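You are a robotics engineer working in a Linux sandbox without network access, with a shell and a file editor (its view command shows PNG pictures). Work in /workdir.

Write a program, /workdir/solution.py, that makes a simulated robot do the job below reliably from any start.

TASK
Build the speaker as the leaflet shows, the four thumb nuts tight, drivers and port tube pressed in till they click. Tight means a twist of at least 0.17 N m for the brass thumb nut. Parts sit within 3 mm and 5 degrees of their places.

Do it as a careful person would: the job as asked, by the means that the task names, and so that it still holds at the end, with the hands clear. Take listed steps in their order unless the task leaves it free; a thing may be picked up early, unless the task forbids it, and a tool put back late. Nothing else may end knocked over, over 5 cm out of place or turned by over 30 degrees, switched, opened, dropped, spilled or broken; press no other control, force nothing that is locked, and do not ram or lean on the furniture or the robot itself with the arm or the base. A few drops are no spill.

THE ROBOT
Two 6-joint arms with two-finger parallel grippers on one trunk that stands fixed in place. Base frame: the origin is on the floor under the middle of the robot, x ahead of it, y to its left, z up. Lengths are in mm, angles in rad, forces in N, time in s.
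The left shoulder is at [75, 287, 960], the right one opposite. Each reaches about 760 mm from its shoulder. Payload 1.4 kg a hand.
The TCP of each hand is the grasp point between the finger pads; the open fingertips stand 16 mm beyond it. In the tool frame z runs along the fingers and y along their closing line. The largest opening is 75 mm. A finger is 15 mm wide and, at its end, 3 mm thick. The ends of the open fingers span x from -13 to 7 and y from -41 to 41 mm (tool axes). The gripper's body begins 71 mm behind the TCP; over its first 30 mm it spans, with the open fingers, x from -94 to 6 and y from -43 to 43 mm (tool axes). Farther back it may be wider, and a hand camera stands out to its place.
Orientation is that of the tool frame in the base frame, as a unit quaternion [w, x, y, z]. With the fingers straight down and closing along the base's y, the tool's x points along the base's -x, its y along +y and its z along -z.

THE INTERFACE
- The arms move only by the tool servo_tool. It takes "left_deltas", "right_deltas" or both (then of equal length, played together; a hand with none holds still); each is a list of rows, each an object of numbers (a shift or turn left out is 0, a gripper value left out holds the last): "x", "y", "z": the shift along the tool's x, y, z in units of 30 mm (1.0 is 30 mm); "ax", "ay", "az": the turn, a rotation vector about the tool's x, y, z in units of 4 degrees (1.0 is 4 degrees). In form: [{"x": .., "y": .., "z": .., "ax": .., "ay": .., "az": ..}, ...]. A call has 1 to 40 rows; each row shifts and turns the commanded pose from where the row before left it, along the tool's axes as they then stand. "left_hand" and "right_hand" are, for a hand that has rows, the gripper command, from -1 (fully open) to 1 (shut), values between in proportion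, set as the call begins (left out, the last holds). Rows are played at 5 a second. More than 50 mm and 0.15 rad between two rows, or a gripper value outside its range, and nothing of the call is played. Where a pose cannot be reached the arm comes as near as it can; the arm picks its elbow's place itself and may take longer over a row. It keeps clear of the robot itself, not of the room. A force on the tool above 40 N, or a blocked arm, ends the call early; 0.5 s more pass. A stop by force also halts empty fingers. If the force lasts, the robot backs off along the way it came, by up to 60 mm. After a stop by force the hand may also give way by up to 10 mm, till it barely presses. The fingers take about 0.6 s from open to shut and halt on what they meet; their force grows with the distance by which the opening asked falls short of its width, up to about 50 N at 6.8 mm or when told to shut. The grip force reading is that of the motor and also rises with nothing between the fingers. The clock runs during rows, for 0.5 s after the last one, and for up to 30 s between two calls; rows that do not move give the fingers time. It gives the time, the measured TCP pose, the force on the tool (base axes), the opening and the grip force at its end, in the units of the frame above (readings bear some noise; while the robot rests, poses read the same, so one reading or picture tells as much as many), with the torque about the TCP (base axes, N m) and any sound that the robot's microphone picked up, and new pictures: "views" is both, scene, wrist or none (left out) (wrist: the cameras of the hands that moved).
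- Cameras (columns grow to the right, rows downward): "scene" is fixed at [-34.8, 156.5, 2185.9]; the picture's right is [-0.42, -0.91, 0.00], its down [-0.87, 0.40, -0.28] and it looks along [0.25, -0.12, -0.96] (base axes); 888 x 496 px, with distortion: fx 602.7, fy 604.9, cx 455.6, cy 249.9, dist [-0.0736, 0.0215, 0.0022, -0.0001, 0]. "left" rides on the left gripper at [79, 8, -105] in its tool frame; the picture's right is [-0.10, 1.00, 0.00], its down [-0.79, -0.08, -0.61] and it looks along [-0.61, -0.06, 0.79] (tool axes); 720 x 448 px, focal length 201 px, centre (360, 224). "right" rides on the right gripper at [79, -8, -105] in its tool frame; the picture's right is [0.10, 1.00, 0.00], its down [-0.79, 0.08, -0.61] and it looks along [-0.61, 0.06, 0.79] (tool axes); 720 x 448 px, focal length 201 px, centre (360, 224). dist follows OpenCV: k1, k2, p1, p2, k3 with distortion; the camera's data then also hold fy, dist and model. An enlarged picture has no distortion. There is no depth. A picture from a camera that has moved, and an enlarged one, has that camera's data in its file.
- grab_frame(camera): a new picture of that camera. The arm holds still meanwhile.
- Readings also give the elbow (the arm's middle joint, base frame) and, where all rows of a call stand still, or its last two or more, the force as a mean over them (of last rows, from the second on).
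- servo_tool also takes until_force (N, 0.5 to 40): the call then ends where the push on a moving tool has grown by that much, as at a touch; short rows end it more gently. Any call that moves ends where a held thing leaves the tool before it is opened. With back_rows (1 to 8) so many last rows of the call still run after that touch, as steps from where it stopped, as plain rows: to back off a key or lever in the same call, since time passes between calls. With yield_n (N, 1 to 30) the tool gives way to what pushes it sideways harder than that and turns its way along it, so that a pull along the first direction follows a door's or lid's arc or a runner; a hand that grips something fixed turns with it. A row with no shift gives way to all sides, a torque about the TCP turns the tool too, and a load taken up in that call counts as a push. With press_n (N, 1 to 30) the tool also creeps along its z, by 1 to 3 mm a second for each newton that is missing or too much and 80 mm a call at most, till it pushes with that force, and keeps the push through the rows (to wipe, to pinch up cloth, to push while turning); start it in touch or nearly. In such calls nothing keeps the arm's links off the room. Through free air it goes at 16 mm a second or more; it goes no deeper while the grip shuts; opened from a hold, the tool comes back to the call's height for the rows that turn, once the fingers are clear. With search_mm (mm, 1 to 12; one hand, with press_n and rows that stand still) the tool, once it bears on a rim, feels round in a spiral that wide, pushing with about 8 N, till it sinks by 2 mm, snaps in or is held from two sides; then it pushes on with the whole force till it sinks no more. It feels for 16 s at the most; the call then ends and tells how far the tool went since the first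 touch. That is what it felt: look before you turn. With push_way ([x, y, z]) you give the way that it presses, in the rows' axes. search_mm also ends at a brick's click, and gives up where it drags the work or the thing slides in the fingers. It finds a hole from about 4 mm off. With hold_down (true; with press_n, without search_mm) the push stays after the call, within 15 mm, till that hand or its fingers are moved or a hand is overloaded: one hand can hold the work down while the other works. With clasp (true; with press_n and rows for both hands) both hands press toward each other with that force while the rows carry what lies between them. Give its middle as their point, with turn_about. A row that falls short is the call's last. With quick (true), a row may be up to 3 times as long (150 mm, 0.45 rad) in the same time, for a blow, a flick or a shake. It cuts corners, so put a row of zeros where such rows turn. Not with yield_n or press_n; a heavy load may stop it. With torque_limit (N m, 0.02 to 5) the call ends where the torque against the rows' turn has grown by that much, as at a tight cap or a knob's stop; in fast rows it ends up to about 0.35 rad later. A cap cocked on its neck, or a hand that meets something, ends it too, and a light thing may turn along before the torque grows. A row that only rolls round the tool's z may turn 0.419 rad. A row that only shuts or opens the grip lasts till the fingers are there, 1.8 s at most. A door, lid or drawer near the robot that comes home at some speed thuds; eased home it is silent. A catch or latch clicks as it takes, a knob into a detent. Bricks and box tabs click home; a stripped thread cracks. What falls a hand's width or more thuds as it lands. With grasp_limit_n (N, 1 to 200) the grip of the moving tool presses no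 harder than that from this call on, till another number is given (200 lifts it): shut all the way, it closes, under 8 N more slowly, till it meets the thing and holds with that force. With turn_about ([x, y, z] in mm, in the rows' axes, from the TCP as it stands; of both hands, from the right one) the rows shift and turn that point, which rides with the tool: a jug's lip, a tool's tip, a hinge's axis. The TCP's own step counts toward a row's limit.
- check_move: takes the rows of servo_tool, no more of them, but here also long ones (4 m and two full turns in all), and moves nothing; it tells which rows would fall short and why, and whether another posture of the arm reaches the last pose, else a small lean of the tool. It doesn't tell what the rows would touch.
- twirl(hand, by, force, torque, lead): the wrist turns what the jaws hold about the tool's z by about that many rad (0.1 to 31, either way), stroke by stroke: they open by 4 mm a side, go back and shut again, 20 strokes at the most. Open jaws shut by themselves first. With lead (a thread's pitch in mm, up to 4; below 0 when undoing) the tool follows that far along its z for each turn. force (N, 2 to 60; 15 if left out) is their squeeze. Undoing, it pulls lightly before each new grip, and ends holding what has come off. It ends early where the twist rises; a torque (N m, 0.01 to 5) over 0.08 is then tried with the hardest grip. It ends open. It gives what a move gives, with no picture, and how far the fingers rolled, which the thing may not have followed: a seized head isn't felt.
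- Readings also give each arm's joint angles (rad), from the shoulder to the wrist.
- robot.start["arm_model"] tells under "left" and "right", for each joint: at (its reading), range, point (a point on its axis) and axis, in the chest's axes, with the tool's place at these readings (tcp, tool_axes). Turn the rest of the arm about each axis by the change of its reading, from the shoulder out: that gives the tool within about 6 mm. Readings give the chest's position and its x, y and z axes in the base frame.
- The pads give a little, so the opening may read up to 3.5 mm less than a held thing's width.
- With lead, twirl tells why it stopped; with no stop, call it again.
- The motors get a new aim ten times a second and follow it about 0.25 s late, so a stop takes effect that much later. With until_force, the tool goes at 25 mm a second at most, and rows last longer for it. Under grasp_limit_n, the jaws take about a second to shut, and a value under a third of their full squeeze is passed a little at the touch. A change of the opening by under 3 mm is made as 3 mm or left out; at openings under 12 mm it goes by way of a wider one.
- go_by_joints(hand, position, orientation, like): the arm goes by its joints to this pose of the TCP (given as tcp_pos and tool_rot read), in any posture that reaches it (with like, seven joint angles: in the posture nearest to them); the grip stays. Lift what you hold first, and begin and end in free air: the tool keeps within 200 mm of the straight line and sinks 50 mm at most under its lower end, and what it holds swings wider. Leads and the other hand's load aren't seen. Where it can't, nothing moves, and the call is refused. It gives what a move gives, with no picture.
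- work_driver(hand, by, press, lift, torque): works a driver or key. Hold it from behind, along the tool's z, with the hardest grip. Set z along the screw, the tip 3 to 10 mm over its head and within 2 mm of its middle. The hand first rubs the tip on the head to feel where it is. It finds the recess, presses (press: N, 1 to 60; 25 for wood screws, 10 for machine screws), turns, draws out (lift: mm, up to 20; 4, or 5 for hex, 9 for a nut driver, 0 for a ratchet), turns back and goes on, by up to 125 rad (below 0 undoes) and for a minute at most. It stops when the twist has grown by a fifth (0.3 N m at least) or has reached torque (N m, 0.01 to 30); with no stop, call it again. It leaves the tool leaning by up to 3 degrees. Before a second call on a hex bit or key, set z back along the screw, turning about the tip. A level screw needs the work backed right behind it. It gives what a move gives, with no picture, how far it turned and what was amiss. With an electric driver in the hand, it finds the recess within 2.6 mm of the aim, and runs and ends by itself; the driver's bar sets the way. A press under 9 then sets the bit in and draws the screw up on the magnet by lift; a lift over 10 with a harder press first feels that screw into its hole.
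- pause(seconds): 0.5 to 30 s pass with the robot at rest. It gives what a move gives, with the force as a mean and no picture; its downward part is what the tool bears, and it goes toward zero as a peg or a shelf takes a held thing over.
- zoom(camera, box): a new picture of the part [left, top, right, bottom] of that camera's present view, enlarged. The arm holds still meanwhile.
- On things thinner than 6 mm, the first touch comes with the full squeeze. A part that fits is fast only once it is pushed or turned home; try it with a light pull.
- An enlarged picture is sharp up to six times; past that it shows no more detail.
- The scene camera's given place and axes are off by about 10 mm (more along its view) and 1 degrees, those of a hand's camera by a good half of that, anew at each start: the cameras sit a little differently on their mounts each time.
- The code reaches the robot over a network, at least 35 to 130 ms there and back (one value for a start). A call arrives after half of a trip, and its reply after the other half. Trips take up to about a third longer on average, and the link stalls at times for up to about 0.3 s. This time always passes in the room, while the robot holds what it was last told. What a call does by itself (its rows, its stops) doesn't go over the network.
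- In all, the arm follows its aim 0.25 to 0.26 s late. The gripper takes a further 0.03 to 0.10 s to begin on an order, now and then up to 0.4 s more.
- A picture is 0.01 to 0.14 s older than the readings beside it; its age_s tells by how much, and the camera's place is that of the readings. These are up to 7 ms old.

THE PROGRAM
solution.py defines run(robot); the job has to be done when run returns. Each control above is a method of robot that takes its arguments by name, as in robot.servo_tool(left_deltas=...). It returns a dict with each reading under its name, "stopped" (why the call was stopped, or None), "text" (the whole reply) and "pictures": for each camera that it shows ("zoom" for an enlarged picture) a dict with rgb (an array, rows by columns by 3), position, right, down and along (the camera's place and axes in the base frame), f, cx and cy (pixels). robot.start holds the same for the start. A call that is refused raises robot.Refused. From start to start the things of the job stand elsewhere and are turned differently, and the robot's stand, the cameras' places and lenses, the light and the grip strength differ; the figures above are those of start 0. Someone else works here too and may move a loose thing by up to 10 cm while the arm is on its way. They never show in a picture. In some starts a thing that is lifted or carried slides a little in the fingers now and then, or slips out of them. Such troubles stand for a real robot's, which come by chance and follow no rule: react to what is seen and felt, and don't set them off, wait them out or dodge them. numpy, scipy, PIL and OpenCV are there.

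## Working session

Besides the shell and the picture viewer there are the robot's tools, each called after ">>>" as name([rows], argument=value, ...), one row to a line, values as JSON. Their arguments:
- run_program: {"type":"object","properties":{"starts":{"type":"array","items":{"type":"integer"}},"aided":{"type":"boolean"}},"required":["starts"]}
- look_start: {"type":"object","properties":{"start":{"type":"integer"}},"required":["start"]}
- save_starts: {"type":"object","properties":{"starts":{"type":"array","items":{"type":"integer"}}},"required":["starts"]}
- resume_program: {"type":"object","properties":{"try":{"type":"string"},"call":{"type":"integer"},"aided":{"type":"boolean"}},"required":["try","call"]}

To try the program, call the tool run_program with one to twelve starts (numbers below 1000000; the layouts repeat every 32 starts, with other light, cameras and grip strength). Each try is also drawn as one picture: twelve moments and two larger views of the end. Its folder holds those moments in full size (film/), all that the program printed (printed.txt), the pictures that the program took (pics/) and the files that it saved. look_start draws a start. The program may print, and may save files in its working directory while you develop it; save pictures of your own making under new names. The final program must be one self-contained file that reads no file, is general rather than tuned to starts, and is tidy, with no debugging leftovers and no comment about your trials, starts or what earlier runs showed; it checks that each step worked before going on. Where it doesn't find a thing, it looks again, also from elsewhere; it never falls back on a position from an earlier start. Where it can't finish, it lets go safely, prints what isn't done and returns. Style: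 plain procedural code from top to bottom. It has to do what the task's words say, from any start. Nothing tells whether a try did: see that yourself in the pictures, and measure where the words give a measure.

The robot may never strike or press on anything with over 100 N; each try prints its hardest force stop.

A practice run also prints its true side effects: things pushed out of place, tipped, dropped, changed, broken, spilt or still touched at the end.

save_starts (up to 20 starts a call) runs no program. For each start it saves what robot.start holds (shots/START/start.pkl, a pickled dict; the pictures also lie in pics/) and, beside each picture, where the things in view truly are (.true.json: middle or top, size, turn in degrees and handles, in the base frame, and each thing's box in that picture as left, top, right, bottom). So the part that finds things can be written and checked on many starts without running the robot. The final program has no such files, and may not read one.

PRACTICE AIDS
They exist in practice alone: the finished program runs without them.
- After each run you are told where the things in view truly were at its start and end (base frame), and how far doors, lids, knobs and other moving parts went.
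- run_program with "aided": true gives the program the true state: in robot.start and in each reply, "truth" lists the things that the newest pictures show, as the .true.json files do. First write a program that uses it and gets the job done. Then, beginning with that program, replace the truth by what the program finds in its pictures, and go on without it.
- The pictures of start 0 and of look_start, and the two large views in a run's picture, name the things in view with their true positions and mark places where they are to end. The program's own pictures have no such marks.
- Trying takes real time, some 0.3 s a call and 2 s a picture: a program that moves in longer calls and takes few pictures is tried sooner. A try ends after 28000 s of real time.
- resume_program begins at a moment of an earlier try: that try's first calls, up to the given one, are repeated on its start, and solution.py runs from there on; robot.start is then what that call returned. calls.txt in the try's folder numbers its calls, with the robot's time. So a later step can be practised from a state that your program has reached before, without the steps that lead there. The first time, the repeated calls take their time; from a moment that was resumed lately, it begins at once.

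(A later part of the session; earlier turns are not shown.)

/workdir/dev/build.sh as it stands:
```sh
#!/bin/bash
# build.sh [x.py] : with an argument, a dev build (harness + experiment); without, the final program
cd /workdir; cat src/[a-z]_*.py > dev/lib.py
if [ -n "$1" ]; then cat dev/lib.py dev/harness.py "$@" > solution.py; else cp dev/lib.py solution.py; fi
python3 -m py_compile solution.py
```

```bash
cd /workdir && cat src/g_survey.py
```

```text
# ---------------------------------------------------------------- finding things

# Viewpoints of the right hand (x, y, z, yaw, tilt); the left hand's are their mirror images.
VIEWPOINTS = [(300, -230, 1005, 0, 8), (330, -60, 990, -20, 5), (440, -130, 975, 85, 12), (490, -200, 945, 0, 15),
              (430, -260, 965, -75, 8), (400, -350, 965, 25, 15)]
FINGERTIPS = np.array([6.0, 0.0, 16.0])


def snap(hand, box=(0, 0, *PICTURE)):
    view = take_view(hand, box)
    view.hand, view.opening, view.told = hand, width(hand), view.pose
    locate_view(view)
    return view


def overview():
    """A picture from the fixed camera, with the hands out of the way."""
    park(cell.active)
    return take_view('scene', (0, 0, *cell.scene_size))


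def new_thing(kind, pose):
    """A thing gets a place, which is its pose in the cabinet's frame, once it is part of the speaker."""
    thing = Record(kind=kind, pose=pose, place=None, inspected=False, done=False)
    cell.things.append(thing)
    return thing


def screens(*left_out):
    """The things that may hide another."""
    return [thing for thing in cell.things if thing not in left_out and thing.kind not in (BOARD, CHEST)]


def find_fingertips(view):
    """Where the middle between the fingertips lies in the camera's frame."""
    view = Record(**{**vars(view), 'pose': cell.mounts[view.hand], 'free': np.ones_like(view.free)})
    tips = define('fingertips', [block(-9, 0, -9, 9, 90, 99)], lambda eye, up: [('dark', fingertip_edges(view.opening))])
    guesses = search([view], tips, [shift(*view.pose[:3, 2] * depth) for depth in range(-24, 25, 4)], 14)
    best = max((fit([view], tips, guess, guess, [9, 9, 9, 0.05, 0.05, 0.6]) for guess in guesses), key=lambda found: found.count)
    return apply(inv(view.pose) @ best.pose, FINGERTIPS), best.share


def weigh(info):
    """The matrix that turns a sighting's pose error into standard deviations."""
    floor = np.diag(np.r_[0.5, 0.5, 0.5, 0.0015, 0.0015, 0.0015] ** 2)
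    values, vectors = np.linalg.eigh(info @ np.linalg.inv(np.eye(6) + floor @ info))
    return np.sqrt(np.maximum(values, 0))[:, None] * vectors.T


def sighting(view, thing, found):
    return SimpleNamespace(view=view, thing=thing, seen=inv(view.pose) @ found.pose, axes=view.pose[:3, :3], weights=weigh(found.info))


def calibrate(sightings, views):
    """Find the arms' flaws, and the landmarks' places on the table, that explain all sightings."""
    marks = [thing for thing in cell.things if any(s.thing is thing for s in sightings)]
    which = np.array([[thing is s.thing for thing in marks].index(True) for s in sightings])
    hands = np.array([s.view.hand for s in sightings])
    told, seen, weights = (np.array(values) for values in zip(*[(s.view.told, s.seen, s.weights) for s in sightings]))
    places = np.array([thing.pose for thing in marks])

    def unpack(x):
        flaws = dict(zip(HANDS, FLAWS_USUAL + FLAWS_SPREAD * x[:42].reshape(2, 21)))
        dx, dy, turn = x[42:].reshape(-1, 3).T
        return flaws, shift(dx, dy) @ places @ spin('z', turn)

    def misses(x):
        flaws, poses = unpack(x)
        cameras, tips = told.copy(), []
        for hand in set(hands):
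            cameras[hands == hand] = true_camera(hand, flaws[hand], told[hands == hand])
            tips.append((apply(inv(true_mount(hand, flaws[hand])), FINGERTIPS) - cell.fingertips[hand]) / 0.2)
        errors = (weights @ twist_between(poses[which], cameras @ seen)[..., None])[..., 0]
        errors /= (1 + (errors ** 2).sum(1, keepdims=True) / 20) ** 0.35
        return np.r_[errors.ravel(), np.ravel(tips), x[:42]]

    start = np.r_[((np.array([cell.flaws[hand] for hand in HANDS]) - FLAWS_USUAL) / FLAWS_SPREAD).ravel(), np.zeros(3 * len(marks))]
    cell.flaws, poses = unpack(least_squares(misses, start, max_nfev=25, ftol=1e-4).x)
    for thing, pose in zip(marks, poses):
        thing.pose = pose
    for view in views:
        locate_view(view)


def sight(view, thing, span, tilt):
    """A sighting of a landmark that may be off by that many mm and degrees, or None."""
    others = screens(thing)
    guesses = search([view], thing.kind, thing.pose @ spin('z', np.array([-1, 0, 1]) * tilt), span, others, 2)
    reaches = (span / 3, span / 5, 8, 5, 3, 2) if span > 24 else (5, 3, 2)
    fits = [fit([view], thing.kind, guess, guess, [span] * 3 + [tilt] * 3, others, reaches) for guess in guesses]
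    best = max(fits, key=lambda found: found.count)
    return sighting(view, thing, best) if best.count > 50 and best.share > 0.4 else None


def table_grid(z):
    return np.stack(np.broadcast_arrays(*np.mgrid[170:800:4, -680:680:4], z), -1).astype(float)


def guess_board(view):
    """Where the board on the camera's own side lies, going by the front part of its green surface. The cabinet is a bluer green."""
    grid = table_grid(BOARD_TOP)
    pixels = to_pixels(view, grid)
    green, yellow = (lookup(shade(view, colour), pixels)[..., 0] for colour in ('green', 'yellow'))
    usable = in_sight(view, pixels) & (grid[..., 1] * FEET[view.hand][1, 3] > 0) & (yellow > -0.2)
    patch = np.float32(usable & (green > np.percentile(green[usable], 95) - 0.17))
    cover = cv2.blur(patch, (67, 20), borderType=cv2.BORDER_CONSTANT)
    score = cover - np.pad(cover, ((20, 0), (0, 0)))[:-20] + 0.5 * np.pad(cover, ((0, 15), (0, 0)))[15:]
    return shift(*grid[np.unravel_index(score.argmax(), score.shape)] + (114, 0, 0))


def support(points, others=()):
    """The height of the surface under these points: the table, a board, or the floor of one of the other things."""
    height = np.full(np.shape(points)[:-1], TABLE)
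    for thing in (*cell.boards, *others):
        if thing.kind.floor:
            over = (np.abs(apply(inv(thing.pose), points)[..., :2]) < thing.kind.floor[:2]).all(-1)
            height = np.where(over, np.maximum(height, thing.pose[2, 3] + thing.kind.floor[2]), height)
    return height


def fallen(kind):
    """Whether a part of this kind has been missed, so that it may lie anywhere and anyhow."""
    return kind.name in cell.lost


def last_seen(kind):
    return cell.lost.get(kind.name, cell.boards[kind.symmetry is ROUND].pose)


def plan_view(views, grid, colour):
    """The shade that most views show at these places."""
    plans = []
    for view in views:
        pixels = to_pixels(view, grid)
        steep = unit(view.pose[:3, 3] - grid)[..., 2] > 110 / view.f
        plan = np.ma.masked_array(lookup(shade(view, colour), pixels)[..., 0], ~(in_sight(view, pixels) & on_table(grid) & steep))
        plans.append(plan - np.ma.median(plan))
    return np.float32(np.ma.median(np.ma.stack(plans), 0).filled(0))


def on_table(points):
    right = cell.boards[1].pose[:3, 3]
    return ((points[..., :2] > (cell.table_front + 10, right[1] - 250)) & (points[..., :2] < (right[0] + 280, cell.wall - 110))).all(-1)


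def patches(plan, grid, kind, free, least):
    """The free places at which a plan view shows a patch of this kind's size, the clearest first."""
    half = int(kind.size / 4) + 6
    headings = np.arange(0, 180, 7.5) if kind.size > 100 else np.zeros(1)
    scores = []
    for turn in headings:
        outer = apply(spin('z', turn) @ kind.rests[0], kind.points) if kind.size > 100 else ring(0.5 * kind.size + 3, 0)
        inner = cv2.fillConvexPoly(np.zeros((2 * half + 1,) * 2, 'float32'), cv2.convexHull(np.int32(outer[:, 1::-1] / 4 + half + 0.5)), 1)
        around = cv2.dilate(inner, np.ones((11, 11))) - cv2.dilate(inner, np.ones((3, 3)))
        scores.append(cv2.filter2D(plan, -1, inner / inner.sum() - around / around.sum(), borderType=cv2.BORDER_CONSTANT))
    score, turn = np.max(scores, 0) * free, headings[np.argmax(scores, 0)]
    peaks = (score == ndimage.maximum_filter(score, half)) & (score > least)
    order = np.argsort(-score[peaks])[:12]
    return list(shift(*grid[peaks][order].T) @ spin('z', turn[peaks][order]))


def ground(kind):
    """A grid on the surfaces on which a thing of this kind may lie, and which of its places are free."""
    grid = table_grid(support(table_grid(0), screens() if fallen(kind) else ()))
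    heights = height_map(standing(), 0 if fallen(kind) else 4)[tuple((grid[..., :2] - MAP_CORNER).astype(int).transpose(2, 0, 1))]
    return grid, on_table(grid) & (heights < grid[..., 2] + 13)


def contrast(views, grid):
    """How much these places differ from their surroundings, in any way."""
    plans = [plan_view(views, grid, colour) * weight for colour, weight in (('green', 2), ('wood', 1), ('light', 1))]
    return np.minimum(sum(np.abs(plan - ndimage.median_filter(plan, 31)) for plan in plans), 1)


def likely_places(views, kind, near, radius):
    """Places that show this kind's colour; after a fall, also places that stand out in any way."""
    grid, free = ground(kind)
    free &= np.linalg.norm(grid[..., :2] - near[:2], axis=-1) < radius
    colour, height = kind.colour
    top = grid + height * UP
    places = patches(np.maximum(plan_view(views, top, colour), -0.25), top, kind, free, 0)
    return places + (patches(contrast(views, grid + 16 * UP), grid + 16 * UP, kind, free, 0) if fallen(kind) else [])


def changed_places(kind):
    """Poses for a thing of this kind at the places where something has appeared since the last overview."""
    view, before = overview(), cell.overview.smooth
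    offsets = [board.pose - refit([view], board, 60, [60, 60, 1, 0.1, 0.1, 2]).pose for board in cell.boards]
    view.pose[:3, 3] += np.mean(offsets, 0)[:3, 3]
    change = cv2.GaussianBlur(view.smooth - before * np.median(view.smooth / before, (0, 1)), (0, 0), 1)
    change = np.abs(change).max(-1) / (view.smooth + before + 100).mean(-1)
    grid, free = ground(kind)
    plan = np.minimum(12 * lookup(change, to_pixels(view, grid + 16 * UP)), contrast([view], grid + 16 * UP))
    return [place @ kind.rests[0] for place in patches(plan, grid, kind, free, 0.12)]


def best_views(views, point, count):
    usable = [view for view in views if in_sight(view, to_pixels(view, point + block(-12, 12, -12, 12, 0, 0))).all()
              and unhidden(point[None], view.pose[:3, 3], screens())[0]]
    return sorted(usable, key=lambda view: np.linalg.norm((view.pose[:3, 3] - point) * (1.5, 1.5, 1)) / view.f)[:count]


def evidence(found):
    """The edge points that were found, less those that were not."""
    return 2 * found.count - found.shown


def recognise(views, kind, place, span, others):
    """The best fit of a kind of thing, resting in any of its ways near a place. In the cabinet, it may lie on top of other parts."""
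    floor = shift(z=support(place[:3, 3], others if fallen(kind) else ()) - place[2, 3]) @ place
    guesses = search(views, kind, floor @ kind.rests, span, others, 4) + search(views, kind, floor @ kind.rests[:1], span, others, 1)
    if fallen(kind):
        guesses += search(views, kind, floor @ kind.spills, span, others, 8)
    if BOARD_TOP + 3 < floor[2, 3] < RIM:
        guesses += search(views, kind, product(shift(z=[12, 24, 36]), floor, [*kind.rests, *kind.spills]), span, others, 8)
    fits = [fit(views, kind, guess, guess, [15, 15, 5, 8, 8, 15], others) for guess in guesses]
    return max(fits, key=evidence if fallen(kind) else lambda found: found.share + 0.04 * (found.pose[2, 2] > 0.98))


def refit(views, thing, span, spread, axes=np.eye(3)):
    """The best fit of a thing near where it is thought to be."""
    others = screens(thing)
    turn = [0] if thing.kind.symmetry is ROUND or span < 4 else [-spread[5] / 2, 0, spread[5] / 2]
    guesses = [thing.pose, *search(views, thing.kind, thing.pose @ spin('z', turn), span, others, 1)]
    fits = [fit(views, thing.kind, guess, thing.pose, spread, others, axes=axes) for guess in guesses]
    return max(fits, key=lambda found: found.count)


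def find(views, kind, near, radius):
    """The poses in which the views show a thing of this kind that is not known yet, the likeliest first."""
    heights, ranked = height_map(standing(), 0), []
    for place in likely_places(views, kind, near, radius):
        close = best_views(views, place[:3, 3], 3)
        found = close and recognise(close, kind, place, min(0.4 * kind.size + 4, 24), screens())
        if not found or found.share < (0.42 if kind is CABINET else 0.5 if fallen(kind) else 0.58):
            continue
        if np.median(headroom(heights, shift(*apply(found.pose, kind.points).T), np.zeros((1, 3)))) >= 0:
            weight = found.count / (1 + np.linalg.norm(found.pose[:2, 3] - near[:2]) / 300) if fallen(kind) else 1
            ranked.append((weight * found.share ** 2, found.pose))
            if found.share > 0.7 and not fallen(kind):
                break
    return [pose for _, pose in sorted(ranked, key=lambda entry: -entry[0])]


def sight_all(views, things, span, tilt):
    return [seen for view in views for thing in things if (seen := sight(view, thing, span, tilt))]


def find_leaflet(views):
    """The leaflet stands behind the boards."""
    behind = np.mean([board.pose[0, 3] for board in cell.boards]) + 205
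    near = best_views(views, np.array([behind + 20, 50, TABLE + 40]), 5)
    guesses = product(shift(behind, np.arange(-200, 301, 100), TABLE), spin('z', [-8, -4, 0, 4, 8]))
    fits = [fit(near, LEAFLET, guess, guess, [40, 40, 3, 1, 1, 8], screens(), (20, 12, 8, 5, 3, 2))
            for guess in search(near, LEAFLET, guesses, 60, screens(), 4)]
    return max(fits, key=lambda found: found.count)


def learn_arms(views):
    """Find the boards, the cabinet and the baffle, and calibrate both arms on them. The boards tell where the table ends."""
    own = {hand: [view for view in views if view.hand == hand] for hand in HANDS}
    cell.boards = [new_thing(BOARD, guess_board(own[hand][0])) for hand in HANDS]
    sightings = []
    for number, pair in enumerate(zip(*own.values())):
        for view, board in zip(pair, cell.boards):
            sightings += sight_all([view], [board], 36 if number else 60, 3 if number else 6)
        calibrate(sightings, views)
    for hand, board in zip(HANDS, cell.boards[::-1]):
        sightings += sight_all(own[hand][:2], [board], 60, 3)
    calibrate(sightings, views)
    left, right = (board.pose[:3, 3] for board in cell.boards)
    cell.table_front, cell.wall = min(left[0], right[0]) - 205, right[1] + 968
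    for kind, near, z in ((CABINET, (left + right) / 2, RIM), (BAFFLE, left, BOARD_TOP + 26)):
        poses = find(views, kind, near, 260)
        if not poses:
            raise Trouble(f'the {kind.name} was not found')
        new_thing(kind, level(poses[0], z))
    for span in (20, 8):
        sightings = sight_all(views, cell.things[-4:], span, 1)
        calibrate(sightings, views)
    cell.cabinet, cell.speaker_known = cell.things[-2], True
    cell.cabinet.place = np.eye(4)


def look_round(hand, aside):
    """Take wide pictures of the table from all of a hand's viewpoints, shifted that far toward the middle."""
    side = -np.sign(FEET[hand][1, 3])
    views = []
    for x, y, z, yaw, tilt in VIEWPOINTS:
        travel(hand, stance(x - aside / 2, side * (y + aside), z, side * yaw, tilt), 0 if hand in cell.fingertips else None)
        if hand not in cell.fingertips:
            cell.fingertips[hand], _ = find_fingertips(snap(hand, (270, 160, 450, 272)))
            cell.flaws[hand][15:18] = FINGERTIPS - apply(cell.mounts[hand], cell.fingertips[hand])
            grip(hand, 0)
        views.append(snap(hand))
    return views


def parts(kind):
    return [thing for thing in cell.things if thing.kind is kind]


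def loose(kind):
    return [thing for thing in parts(kind) if thing.place is None]


def missing():
    return [kind for kind, step in STEPS.items() for _ in range(len(step.places) - len(parts(kind)))]


def forget(thing):
    cell.things.remove(thing)
    cell.lost[thing.kind.name] = level(shift(*middle(thing) - thing.pose[:3, 3]) @ thing.pose, TABLE)


def landmark():
    """The part of the speaker that shows best where it stands."""
    return next((thing for thing in parts(BAFFLE) if thing.place is not None), cell.cabinet)


def put_speaker(pose):
    """Note the pose of the speaker's landmark, and so of all its parts."""
    origin = pose @ inv(landmark().place)
    for thing in cell.things:
        if thing.place is not None:
            thing.pose = origin @ thing.place


def level_speaker():
    """Drop the slight lean that close looks have added up to."""
    mark = landmark()
    put_speaker(level(mark.pose, support(mark.pose[:3, 3]) + RIM - TABLE + mark.place[2, 3]))


def views_of(views, thing):
    top = apply(thing.pose, thing.kind.points)[:, 2].max()
    return best_views(views, np.r_[middle(thing)[:2], top + 2], 3)


def find_speaker(views):
    """Look for the speaker where it stood, then all round there. Tells whether it was found."""
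    mark = landmark()
    close = views_of(views, mark)
    others = [thing for thing in screens() if thing.place is None]
    for turns, span in (([0], 12), (np.arange(-90, 91, 6), 110)):
        guesses = search(close, mark.kind, mark.pose @ spin('z', turns), span, others, 6) if close else []
        for guess in guesses:
            found = fit(close, mark.kind, guess, guess, [15, 15, 2, 0.5, 0.5, 8], others, (14, 8, 5, 3, 2))
            if found.share > 0.55:
                put_speaker(found.pose)
                return True
    return False


def take_stock(views):
    """Follow the loose parts, and forget those that are not where they were."""
    for thing in [thing for kind in STEPS for thing in loose(kind)]:
        close = [view for view in views_of(views, thing) if np.linalg.norm(view.pose[:3, 3] - middle(thing)) < 330]
        if close:
            found = refit(close, thing, 12, [8, 8, 1, 1, 1, 6])
            if found.shown > 30 and found.count < 0.4 * found.shown:
                forget(thing)
            elif found.share > 0.55 and gap(found.pose, thing.pose)[0] > 3:
                thing.pose = found.pose


def rounds(near):
    """The order in which to look round for something near a point: the hand, and how far aside."""
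    hands = sorted(HANDS, key=lambda hand: np.linalg.norm(FEET[hand][:3, 3] - near))
    return [(hand, aside) for aside in (30, -25) for hand in hands]


def look_again():
    """See where the speaker and the loose parts are, from more and more places until the speaker is found."""
    views = [snap(cell.active)]
    for hand, aside in [(None, 0), *rounds(middle(cell.cabinet))]:
        views += look_round(hand, aside) if hand else []
        cell.speaker_known = find_speaker(views) or cell.speaker_known
        if cell.speaker_known:
            return take_stock(views)
    raise Trouble('the speaker was not found')


def start_up(robot):
    cell.robot, cell.readings, cell.sounds = robot, dict(robot.start), ''
    cell.lenses, cell.scene_size = robot.start['pictures'], robot.start['pictures']['scene']['rgb'].shape[1::-1]
    cell.mounts = {hand: inv(read_tool(hand)) @ camera_of(cell.lenses[hand]) for hand in HANDS}
    cell.flaws = {hand: FLAWS_USUAL.copy() for hand in HANDS}
    cell.aims = {hand: read_tool(hand) for hand in HANDS}
    cell.lags = {hand: np.zeros(6) for hand in HANDS}
    cell.things, cell.fingertips, cell.held, cell.active, cell.bad_grasps, cell.lost = [], {}, None, 'right', [], {}
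    new_thing(CHEST, np.eye(4))


def find_everything(views):
    learn_arms(views)
    new_thing(LEAFLET, find_leaflet(views).pose)
    holder = cell.boards[0].pose @ BRACE_HOLDER
    found = recognise(best_views(views, holder[:3, 3], 3), BRACE, holder, 15, screens())
    if found.share > 0.55:
        new_thing(BRACE, found.pose)
    for kind in missing():
        for pose in find(views, kind, last_seen(kind)[:3, 3], 340)[:1]:
            new_thing(kind, pose)
    cell.overview = overview()


def survey():
    for aside in (0, 30, -25):
        try:
            find_everything(look_round('left', aside) + look_round('right', aside))
            break
        except SETBACKS as trouble:
            print(f'{trouble}; looking again')
            del cell.things[1:]
    else:
        raise Defeat('the work place was not recognised')
```

```bash
cd /workdir && cat src/h_planning.py
```

```text
# ---------------------------------------------------------------- planning

HOVER = 50.0
GAPE = 14.0
APPROACHES = [(1.0, GAPE, 0.5), (0.22, GAPE, -2.5), (0.17, 8, 0.5), (0.06, GAPE, -6), (0.03, 5, -6)]  # appeal, gape, least headroom
DETOUR = 0.45
NUT_OPENING = 38.0


def clearance_maps(*left_out):
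    return [(worth, height_map(standing(*left_out), margin)) for worth, margin in ((0.4, 1), (0.75, 4), (1.0, 8))]


def tilt_of(tools):
    return np.degrees(np.arccos(np.clip(-tools[..., 2, 2], -1, 1)))


def comfort(hand, tools, opening, maps, least=0.5):
    """From 1 down to 0: how well the hand can come straight down to these poses."""
    merit = np.zeros(len(tools))
    which = np.flatnonzero((tools[:, 2, 2] < -0.62) & (np.abs(tools[:, 2, 1]) < 0.36) & (apply(tools, -WRIST_TO_TCP)[:, 1] < cell.wall - 125))
    joints = np.minimum(leeway(hand, tools[which]), leeway(hand, shift(z=HOVER) @ tools[which]))
    which, joints = which[joints > 0], joints[joints > 0]
    clear = which
    merit[which] = 0.0 if maps else 1.0
    for worth, heights in maps:
        clear = clear[arm_room(hand, heights, tools[clear], hand_points(opening)) > least]
        merit[clear] = worth
    merit[which] *= (1 - np.exp(-joints / 7)) * (1 - np.maximum(tilt_of(tools[which]) - 8, 0) / 100 - np.abs(tools[which, 2, 1]))
    return merit


def best_of(tools, opening, worth, *left_out):
    """The hand, and the number of the pose, that is best to go to from where the hands stand. The hand is None if neither can."""
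    maps = clearance_maps(*left_out)
    ease = np.array([worth * comfort(hand, tools, opening, maps) * (1.2 if hand == cell.active else 1) / (1 + gap(tools, tool(hand))[1] / 300)
                     for hand in HANDS])
    side, choice = np.unravel_index(ease.argmax(), ease.shape)
    return HANDS[side] if ease.max() > 0 else None, choice


def holds(kind):
    """Every way to hold a kind of thing: the hand, the span and the tool's pose in the thing's frame."""
    return [(hand, span, grasp) for hand in HANDS for span, grasps in kind.grips for grasp in grasps]


def comforts(kind, poses, gape, maps=(), least=0.5):
    """The comfort of each hold (last axis) on a thing at these poses (first axis) in each of its symmetries."""
    poses = product(poses, kind.symmetry)
    merit = [comfort(hand, product(poses, grasps), span + gape, maps, least).reshape(-1, len(kind.symmetry), len(grasps))
             for hand in HANDS for span, grasps in kind.grips]
    return np.concatenate(merit, -1)


def hold_tools(kind, poses):
    """The tool's poses that go with the comforts."""
    return product(poses, kind.symmetry, [grasp for _, _, grasp in holds(kind)]).reshape(len(poses), len(kind.symmetry), -1, 4, 4)


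def luck(tools):
    """1, halved for each time that the tool has failed near these poses."""
    return 0.5 ** sum(np.less(np.transpose(gap(tools, bad)), (20, 25)).all(-1) for bad in cell.bad_grasps)


def takes(thing, gape, maps, least):
    """The merit of each hold on a thing where it lies: its comfort, the camera's view of the thing, and how it has worked so far."""
    merit = comforts(thing.kind, thing.pose[None], gape, maps, least)[0]
    tools = hold_tools(thing.kind, thing.pose[None])[0][merit > 0]
    eyes = apply(shift(z=HOVER) @ tools, cell.mounts['left'][:3, 3] * (1, 0, 1))
    sight = np.linspace(tools[:, :3, 3] + 10 * UP, eyes, 30).reshape(-1, 3)
    seen = (headroom(maps[0][1], shift(*sight.T), np.zeros((1, 3))) > 0).reshape(30, -1).all(0)
    merit[merit > 0] *= np.where(seen, 1, 0.4) * luck(tools)
    return merit


def free_poses(thing, step, margin, stages=None):
    """Poses in which a thing can be set down between the boards or on the right one."""
    left, right = (board.pose[:3, 3] for board in cell.boards)
    spots = [shift(x, y, support((x, y, 0))) for x in np.arange(cell.table_front + 45, right[0] + 120, step)
             for y in np.arange(right[1] - 100, left[1] - 160, step)]
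    poses = product(spots, thing.kind.stages if stages is None else stages)
    corners = apply(poses, np.vstack(thing.kind.solids)[::3])
    on_table = corners[..., 0].min(1) > cell.table_front + 12
    poses = poses[on_table]
    return poses[headroom(height_map(standing(thing), margin), poses, thing.kind.points) > -2]


def at_rest(kind, pose):
    """A part that is let go leaning a little tips upright."""
    return level(pose, support(pose[:3, 3]) + kind.rests[0][2, 3]) if 0.9 < pose[2, 2] < 0.99 else pose


def plan_move(thing, goals, gape, worth=1.0):
    """The first move on a thing's best way to one of the goals, with stops on the table to change the hold."""
    kind, maps = thing.kind, clearance_maps(thing)
    ways = [(takes(thing, take_gape, maps, least), appeal, take_gape, least) for appeal, take_gape, least in APPROACHES]
    take, _, take_gape, least = max(ways, key=lambda way: way[0].max() * way[1])
    put = comforts(kind, goals, gape, maps) * np.reshape(worth, (-1, 1, 1))
    if kind is not CABINET:
        put *= np.interp(tilt_of(hold_tools(kind, goals)) - 8 * (kind.symmetry is not ROUND), (20, 38, 52), (1, 0.12, 0.02))
    places, last = goals, len(goals)
    if (take.max(0) * put.max((0, 1))).max() < DETOUR * 0.7:
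        stops = free_poses(thing, 45, 12)
        stops = np.random.default_rng(0).permutation(stops)[:300]
        there, again = (comforts(kind, poses, GAPE, maps) for poses in (stops, [at_rest(kind, stop) for stop in stops]))
        onward = put.max((0, 1))
        for _ in range(4):
            via = there * DETOUR * (again * onward).max((1, 2), keepdims=True, initial=0)
            onward = np.maximum(onward, via.max((0, 1), initial=0))
        places, put = np.vstack([goals, stops]), np.vstack([put, via])
    merit = take.max(0) * put
    place, turn, hold = np.unravel_index(merit.argmax(), merit.shape)
    hand, span, grasp = holds(kind)[hold]
    return SimpleNamespace(hand=hand, span=span, grasp=grasp, relabel=kind.symmetry[take[:, hold].argmax()], merit=merit.max(), ease=take.max(),
                           opening=min(span + take_gape, 75), least=least, goal=places[place] @ kind.symmetry[turn], final=place < last)


def plan_rough(thing):
    """A move for a part that none of its grips fits: across its middle anyhow, and onto open ground as it lies. None if there is none."""
    at, points = middle(thing), apply(thing.pose, thing.kind.points)
    tools = product(shift(*at), turns(24), spin('y', 180 - np.r_[-15:50:10, 50]), shift(z=[-12, -20]))
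    spans = 2 * np.abs(apply(inv(tools), points)[..., 1]).max(1)
    stops = free_poses(thing, 45, 25, product(turns(12), shift(-at[0], -at[1], -points[:, 2].min()), thing.pose))
    for spare, opening in np.mgrid[10:0:-7, 25:76:5].reshape(2, -1).T.tolist():
        hand, choice = best_of(tools, opening, luck(tools) * (spans < opening - spare), thing)
        if hand and len(stops):
            grasp = inv(thing.pose) @ tools[choice]
            return SimpleNamespace(hand=hand, span=spans[choice], grasp=grasp, relabel=np.eye(4), opening=opening, least=0, final=False,
                                   goal=stops[comfort(hand, stops @ grasp, opening, clearance_maps(thing)).argmax()], merit=1.0)
    return None


def plan_cabinet():
    """The cabinet's next move to where all of the job is in good reach, or None if it may stay."""
    cabinet = cell.cabinet
    places = np.vstack([cabinet.pose[None], free_poses(cabinet, 15, 7)])
    studs = apply(places, np.c_[STUDS, np.zeros(4)])
    far = np.min([np.linalg.norm((studs - foot[:3, 3])[..., :2], axis=-1) for foot in FEET.values()], 0).max(1)
    worth = np.clip((560 - far) / 120, 0.02, 1) * np.clip((studs[..., 0].min(1) - 225) / 50, 0.02, 1)
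    worth[1:] *= np.where(headroom(height_map([part for kind in STEPS for part in loose(kind)], 22), places[1:], CABINET.points) > -2, 1, 0.75)
    for thing in cell.things:
        if thing.kind in (BAFFLE, BRACE):
            take = comforts(thing.kind, thing.pose[None], GAPE).max(1)
            worth *= (take * comforts(thing.kind, places @ STEPS[thing.kind].places[0], GAPE).max(1)).max(1) / max(take.max(), 0.01)
    if worth[0] > 0.6 * worth.max():
        return None
    best = np.argsort(-worth)[:200]
    return plan_move(cabinet, places[best], GAPE, (worth[best] / worth.max()) ** 2)


def plan_stop(hand):
    """The best pose in which to set the held thing down as it is held now. The brace's holder is too narrow for that."""
    thing = cell.held
    stops = product([*free_poses(thing, 45, 12), *[cell.taken_from] * (thing.kind is not BRACE)], thing.kind.symmetry)
    merit = comfort(hand, stops @ inv(cell.in_hand), width(hand) + 10, clearance_maps())
    merit *= np.exp(-np.linalg.norm(stops[:, :2, 3] - cell.taken_from[:2, 3], axis=1) / 300)
    return stops[merit.argmax()] if merit.max() > 0 else cell.taken_from


def plan_arc(nut):
    """The hand that can turn a nut farthest in one stroke, and its holds on the nut along that stroke."""
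    heights = height_map(standing(nut), 3)
    arcs = []
    for lean in (0, 10, 20, 30):
        grasps = product(shift(z=-5), spin('z', np.arange(0, -720, -7.5)), spin('y', 180 - lean), shift(z=-12))
        tools = nut.pose @ grasps
        for hand in HANDS:
            clear = arm_room(hand, heights, tools, hand_points(NUT_OPENING)) > 0
            room = np.minimum(leeway(hand, tools), leeway(hand, shift(z=25) @ tools))
            runs, count = ndimage.label(clear & (room > 4))
            arcs += [(np.minimum(room, 15)[runs == run].sum() * (1 - lean / 60), hand, grasps[runs == run])
                     for run in range(1, count + 1) if np.sum(runs == run) > 5]
    if not arcs:
        raise Trouble('a thumb nut is out of reach')
    return max(arcs, key=lambda arc: arc[0])[1:]
```

```bash
cd /workdir && dev/build.sh && python3 dev/lint.py; wc -l solution.py; grep -nE "open\(|pickle|truth|imwrite|import " solution.py; md5sum solution.py; ls runs | sed 's/.*_start//' | sort -n | uniq | tail -5
```

```text
stored only []
max len 166 over 140: 23 lines 1999
1999 solution.py
2:from functools import lru_cache
3:from types import SimpleNamespace
5:import cv2
6:import numpy as np
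7:from scipy import ndimage
8:from scipy.optimize import least_squares
9:from scipy.spatial import ConvexHull
10:from scipy.spatial.transform import Rotation
ef54ca0cbb2722703fb1b9e5f16c35f4  solution.py
320
323
328
340
344
```

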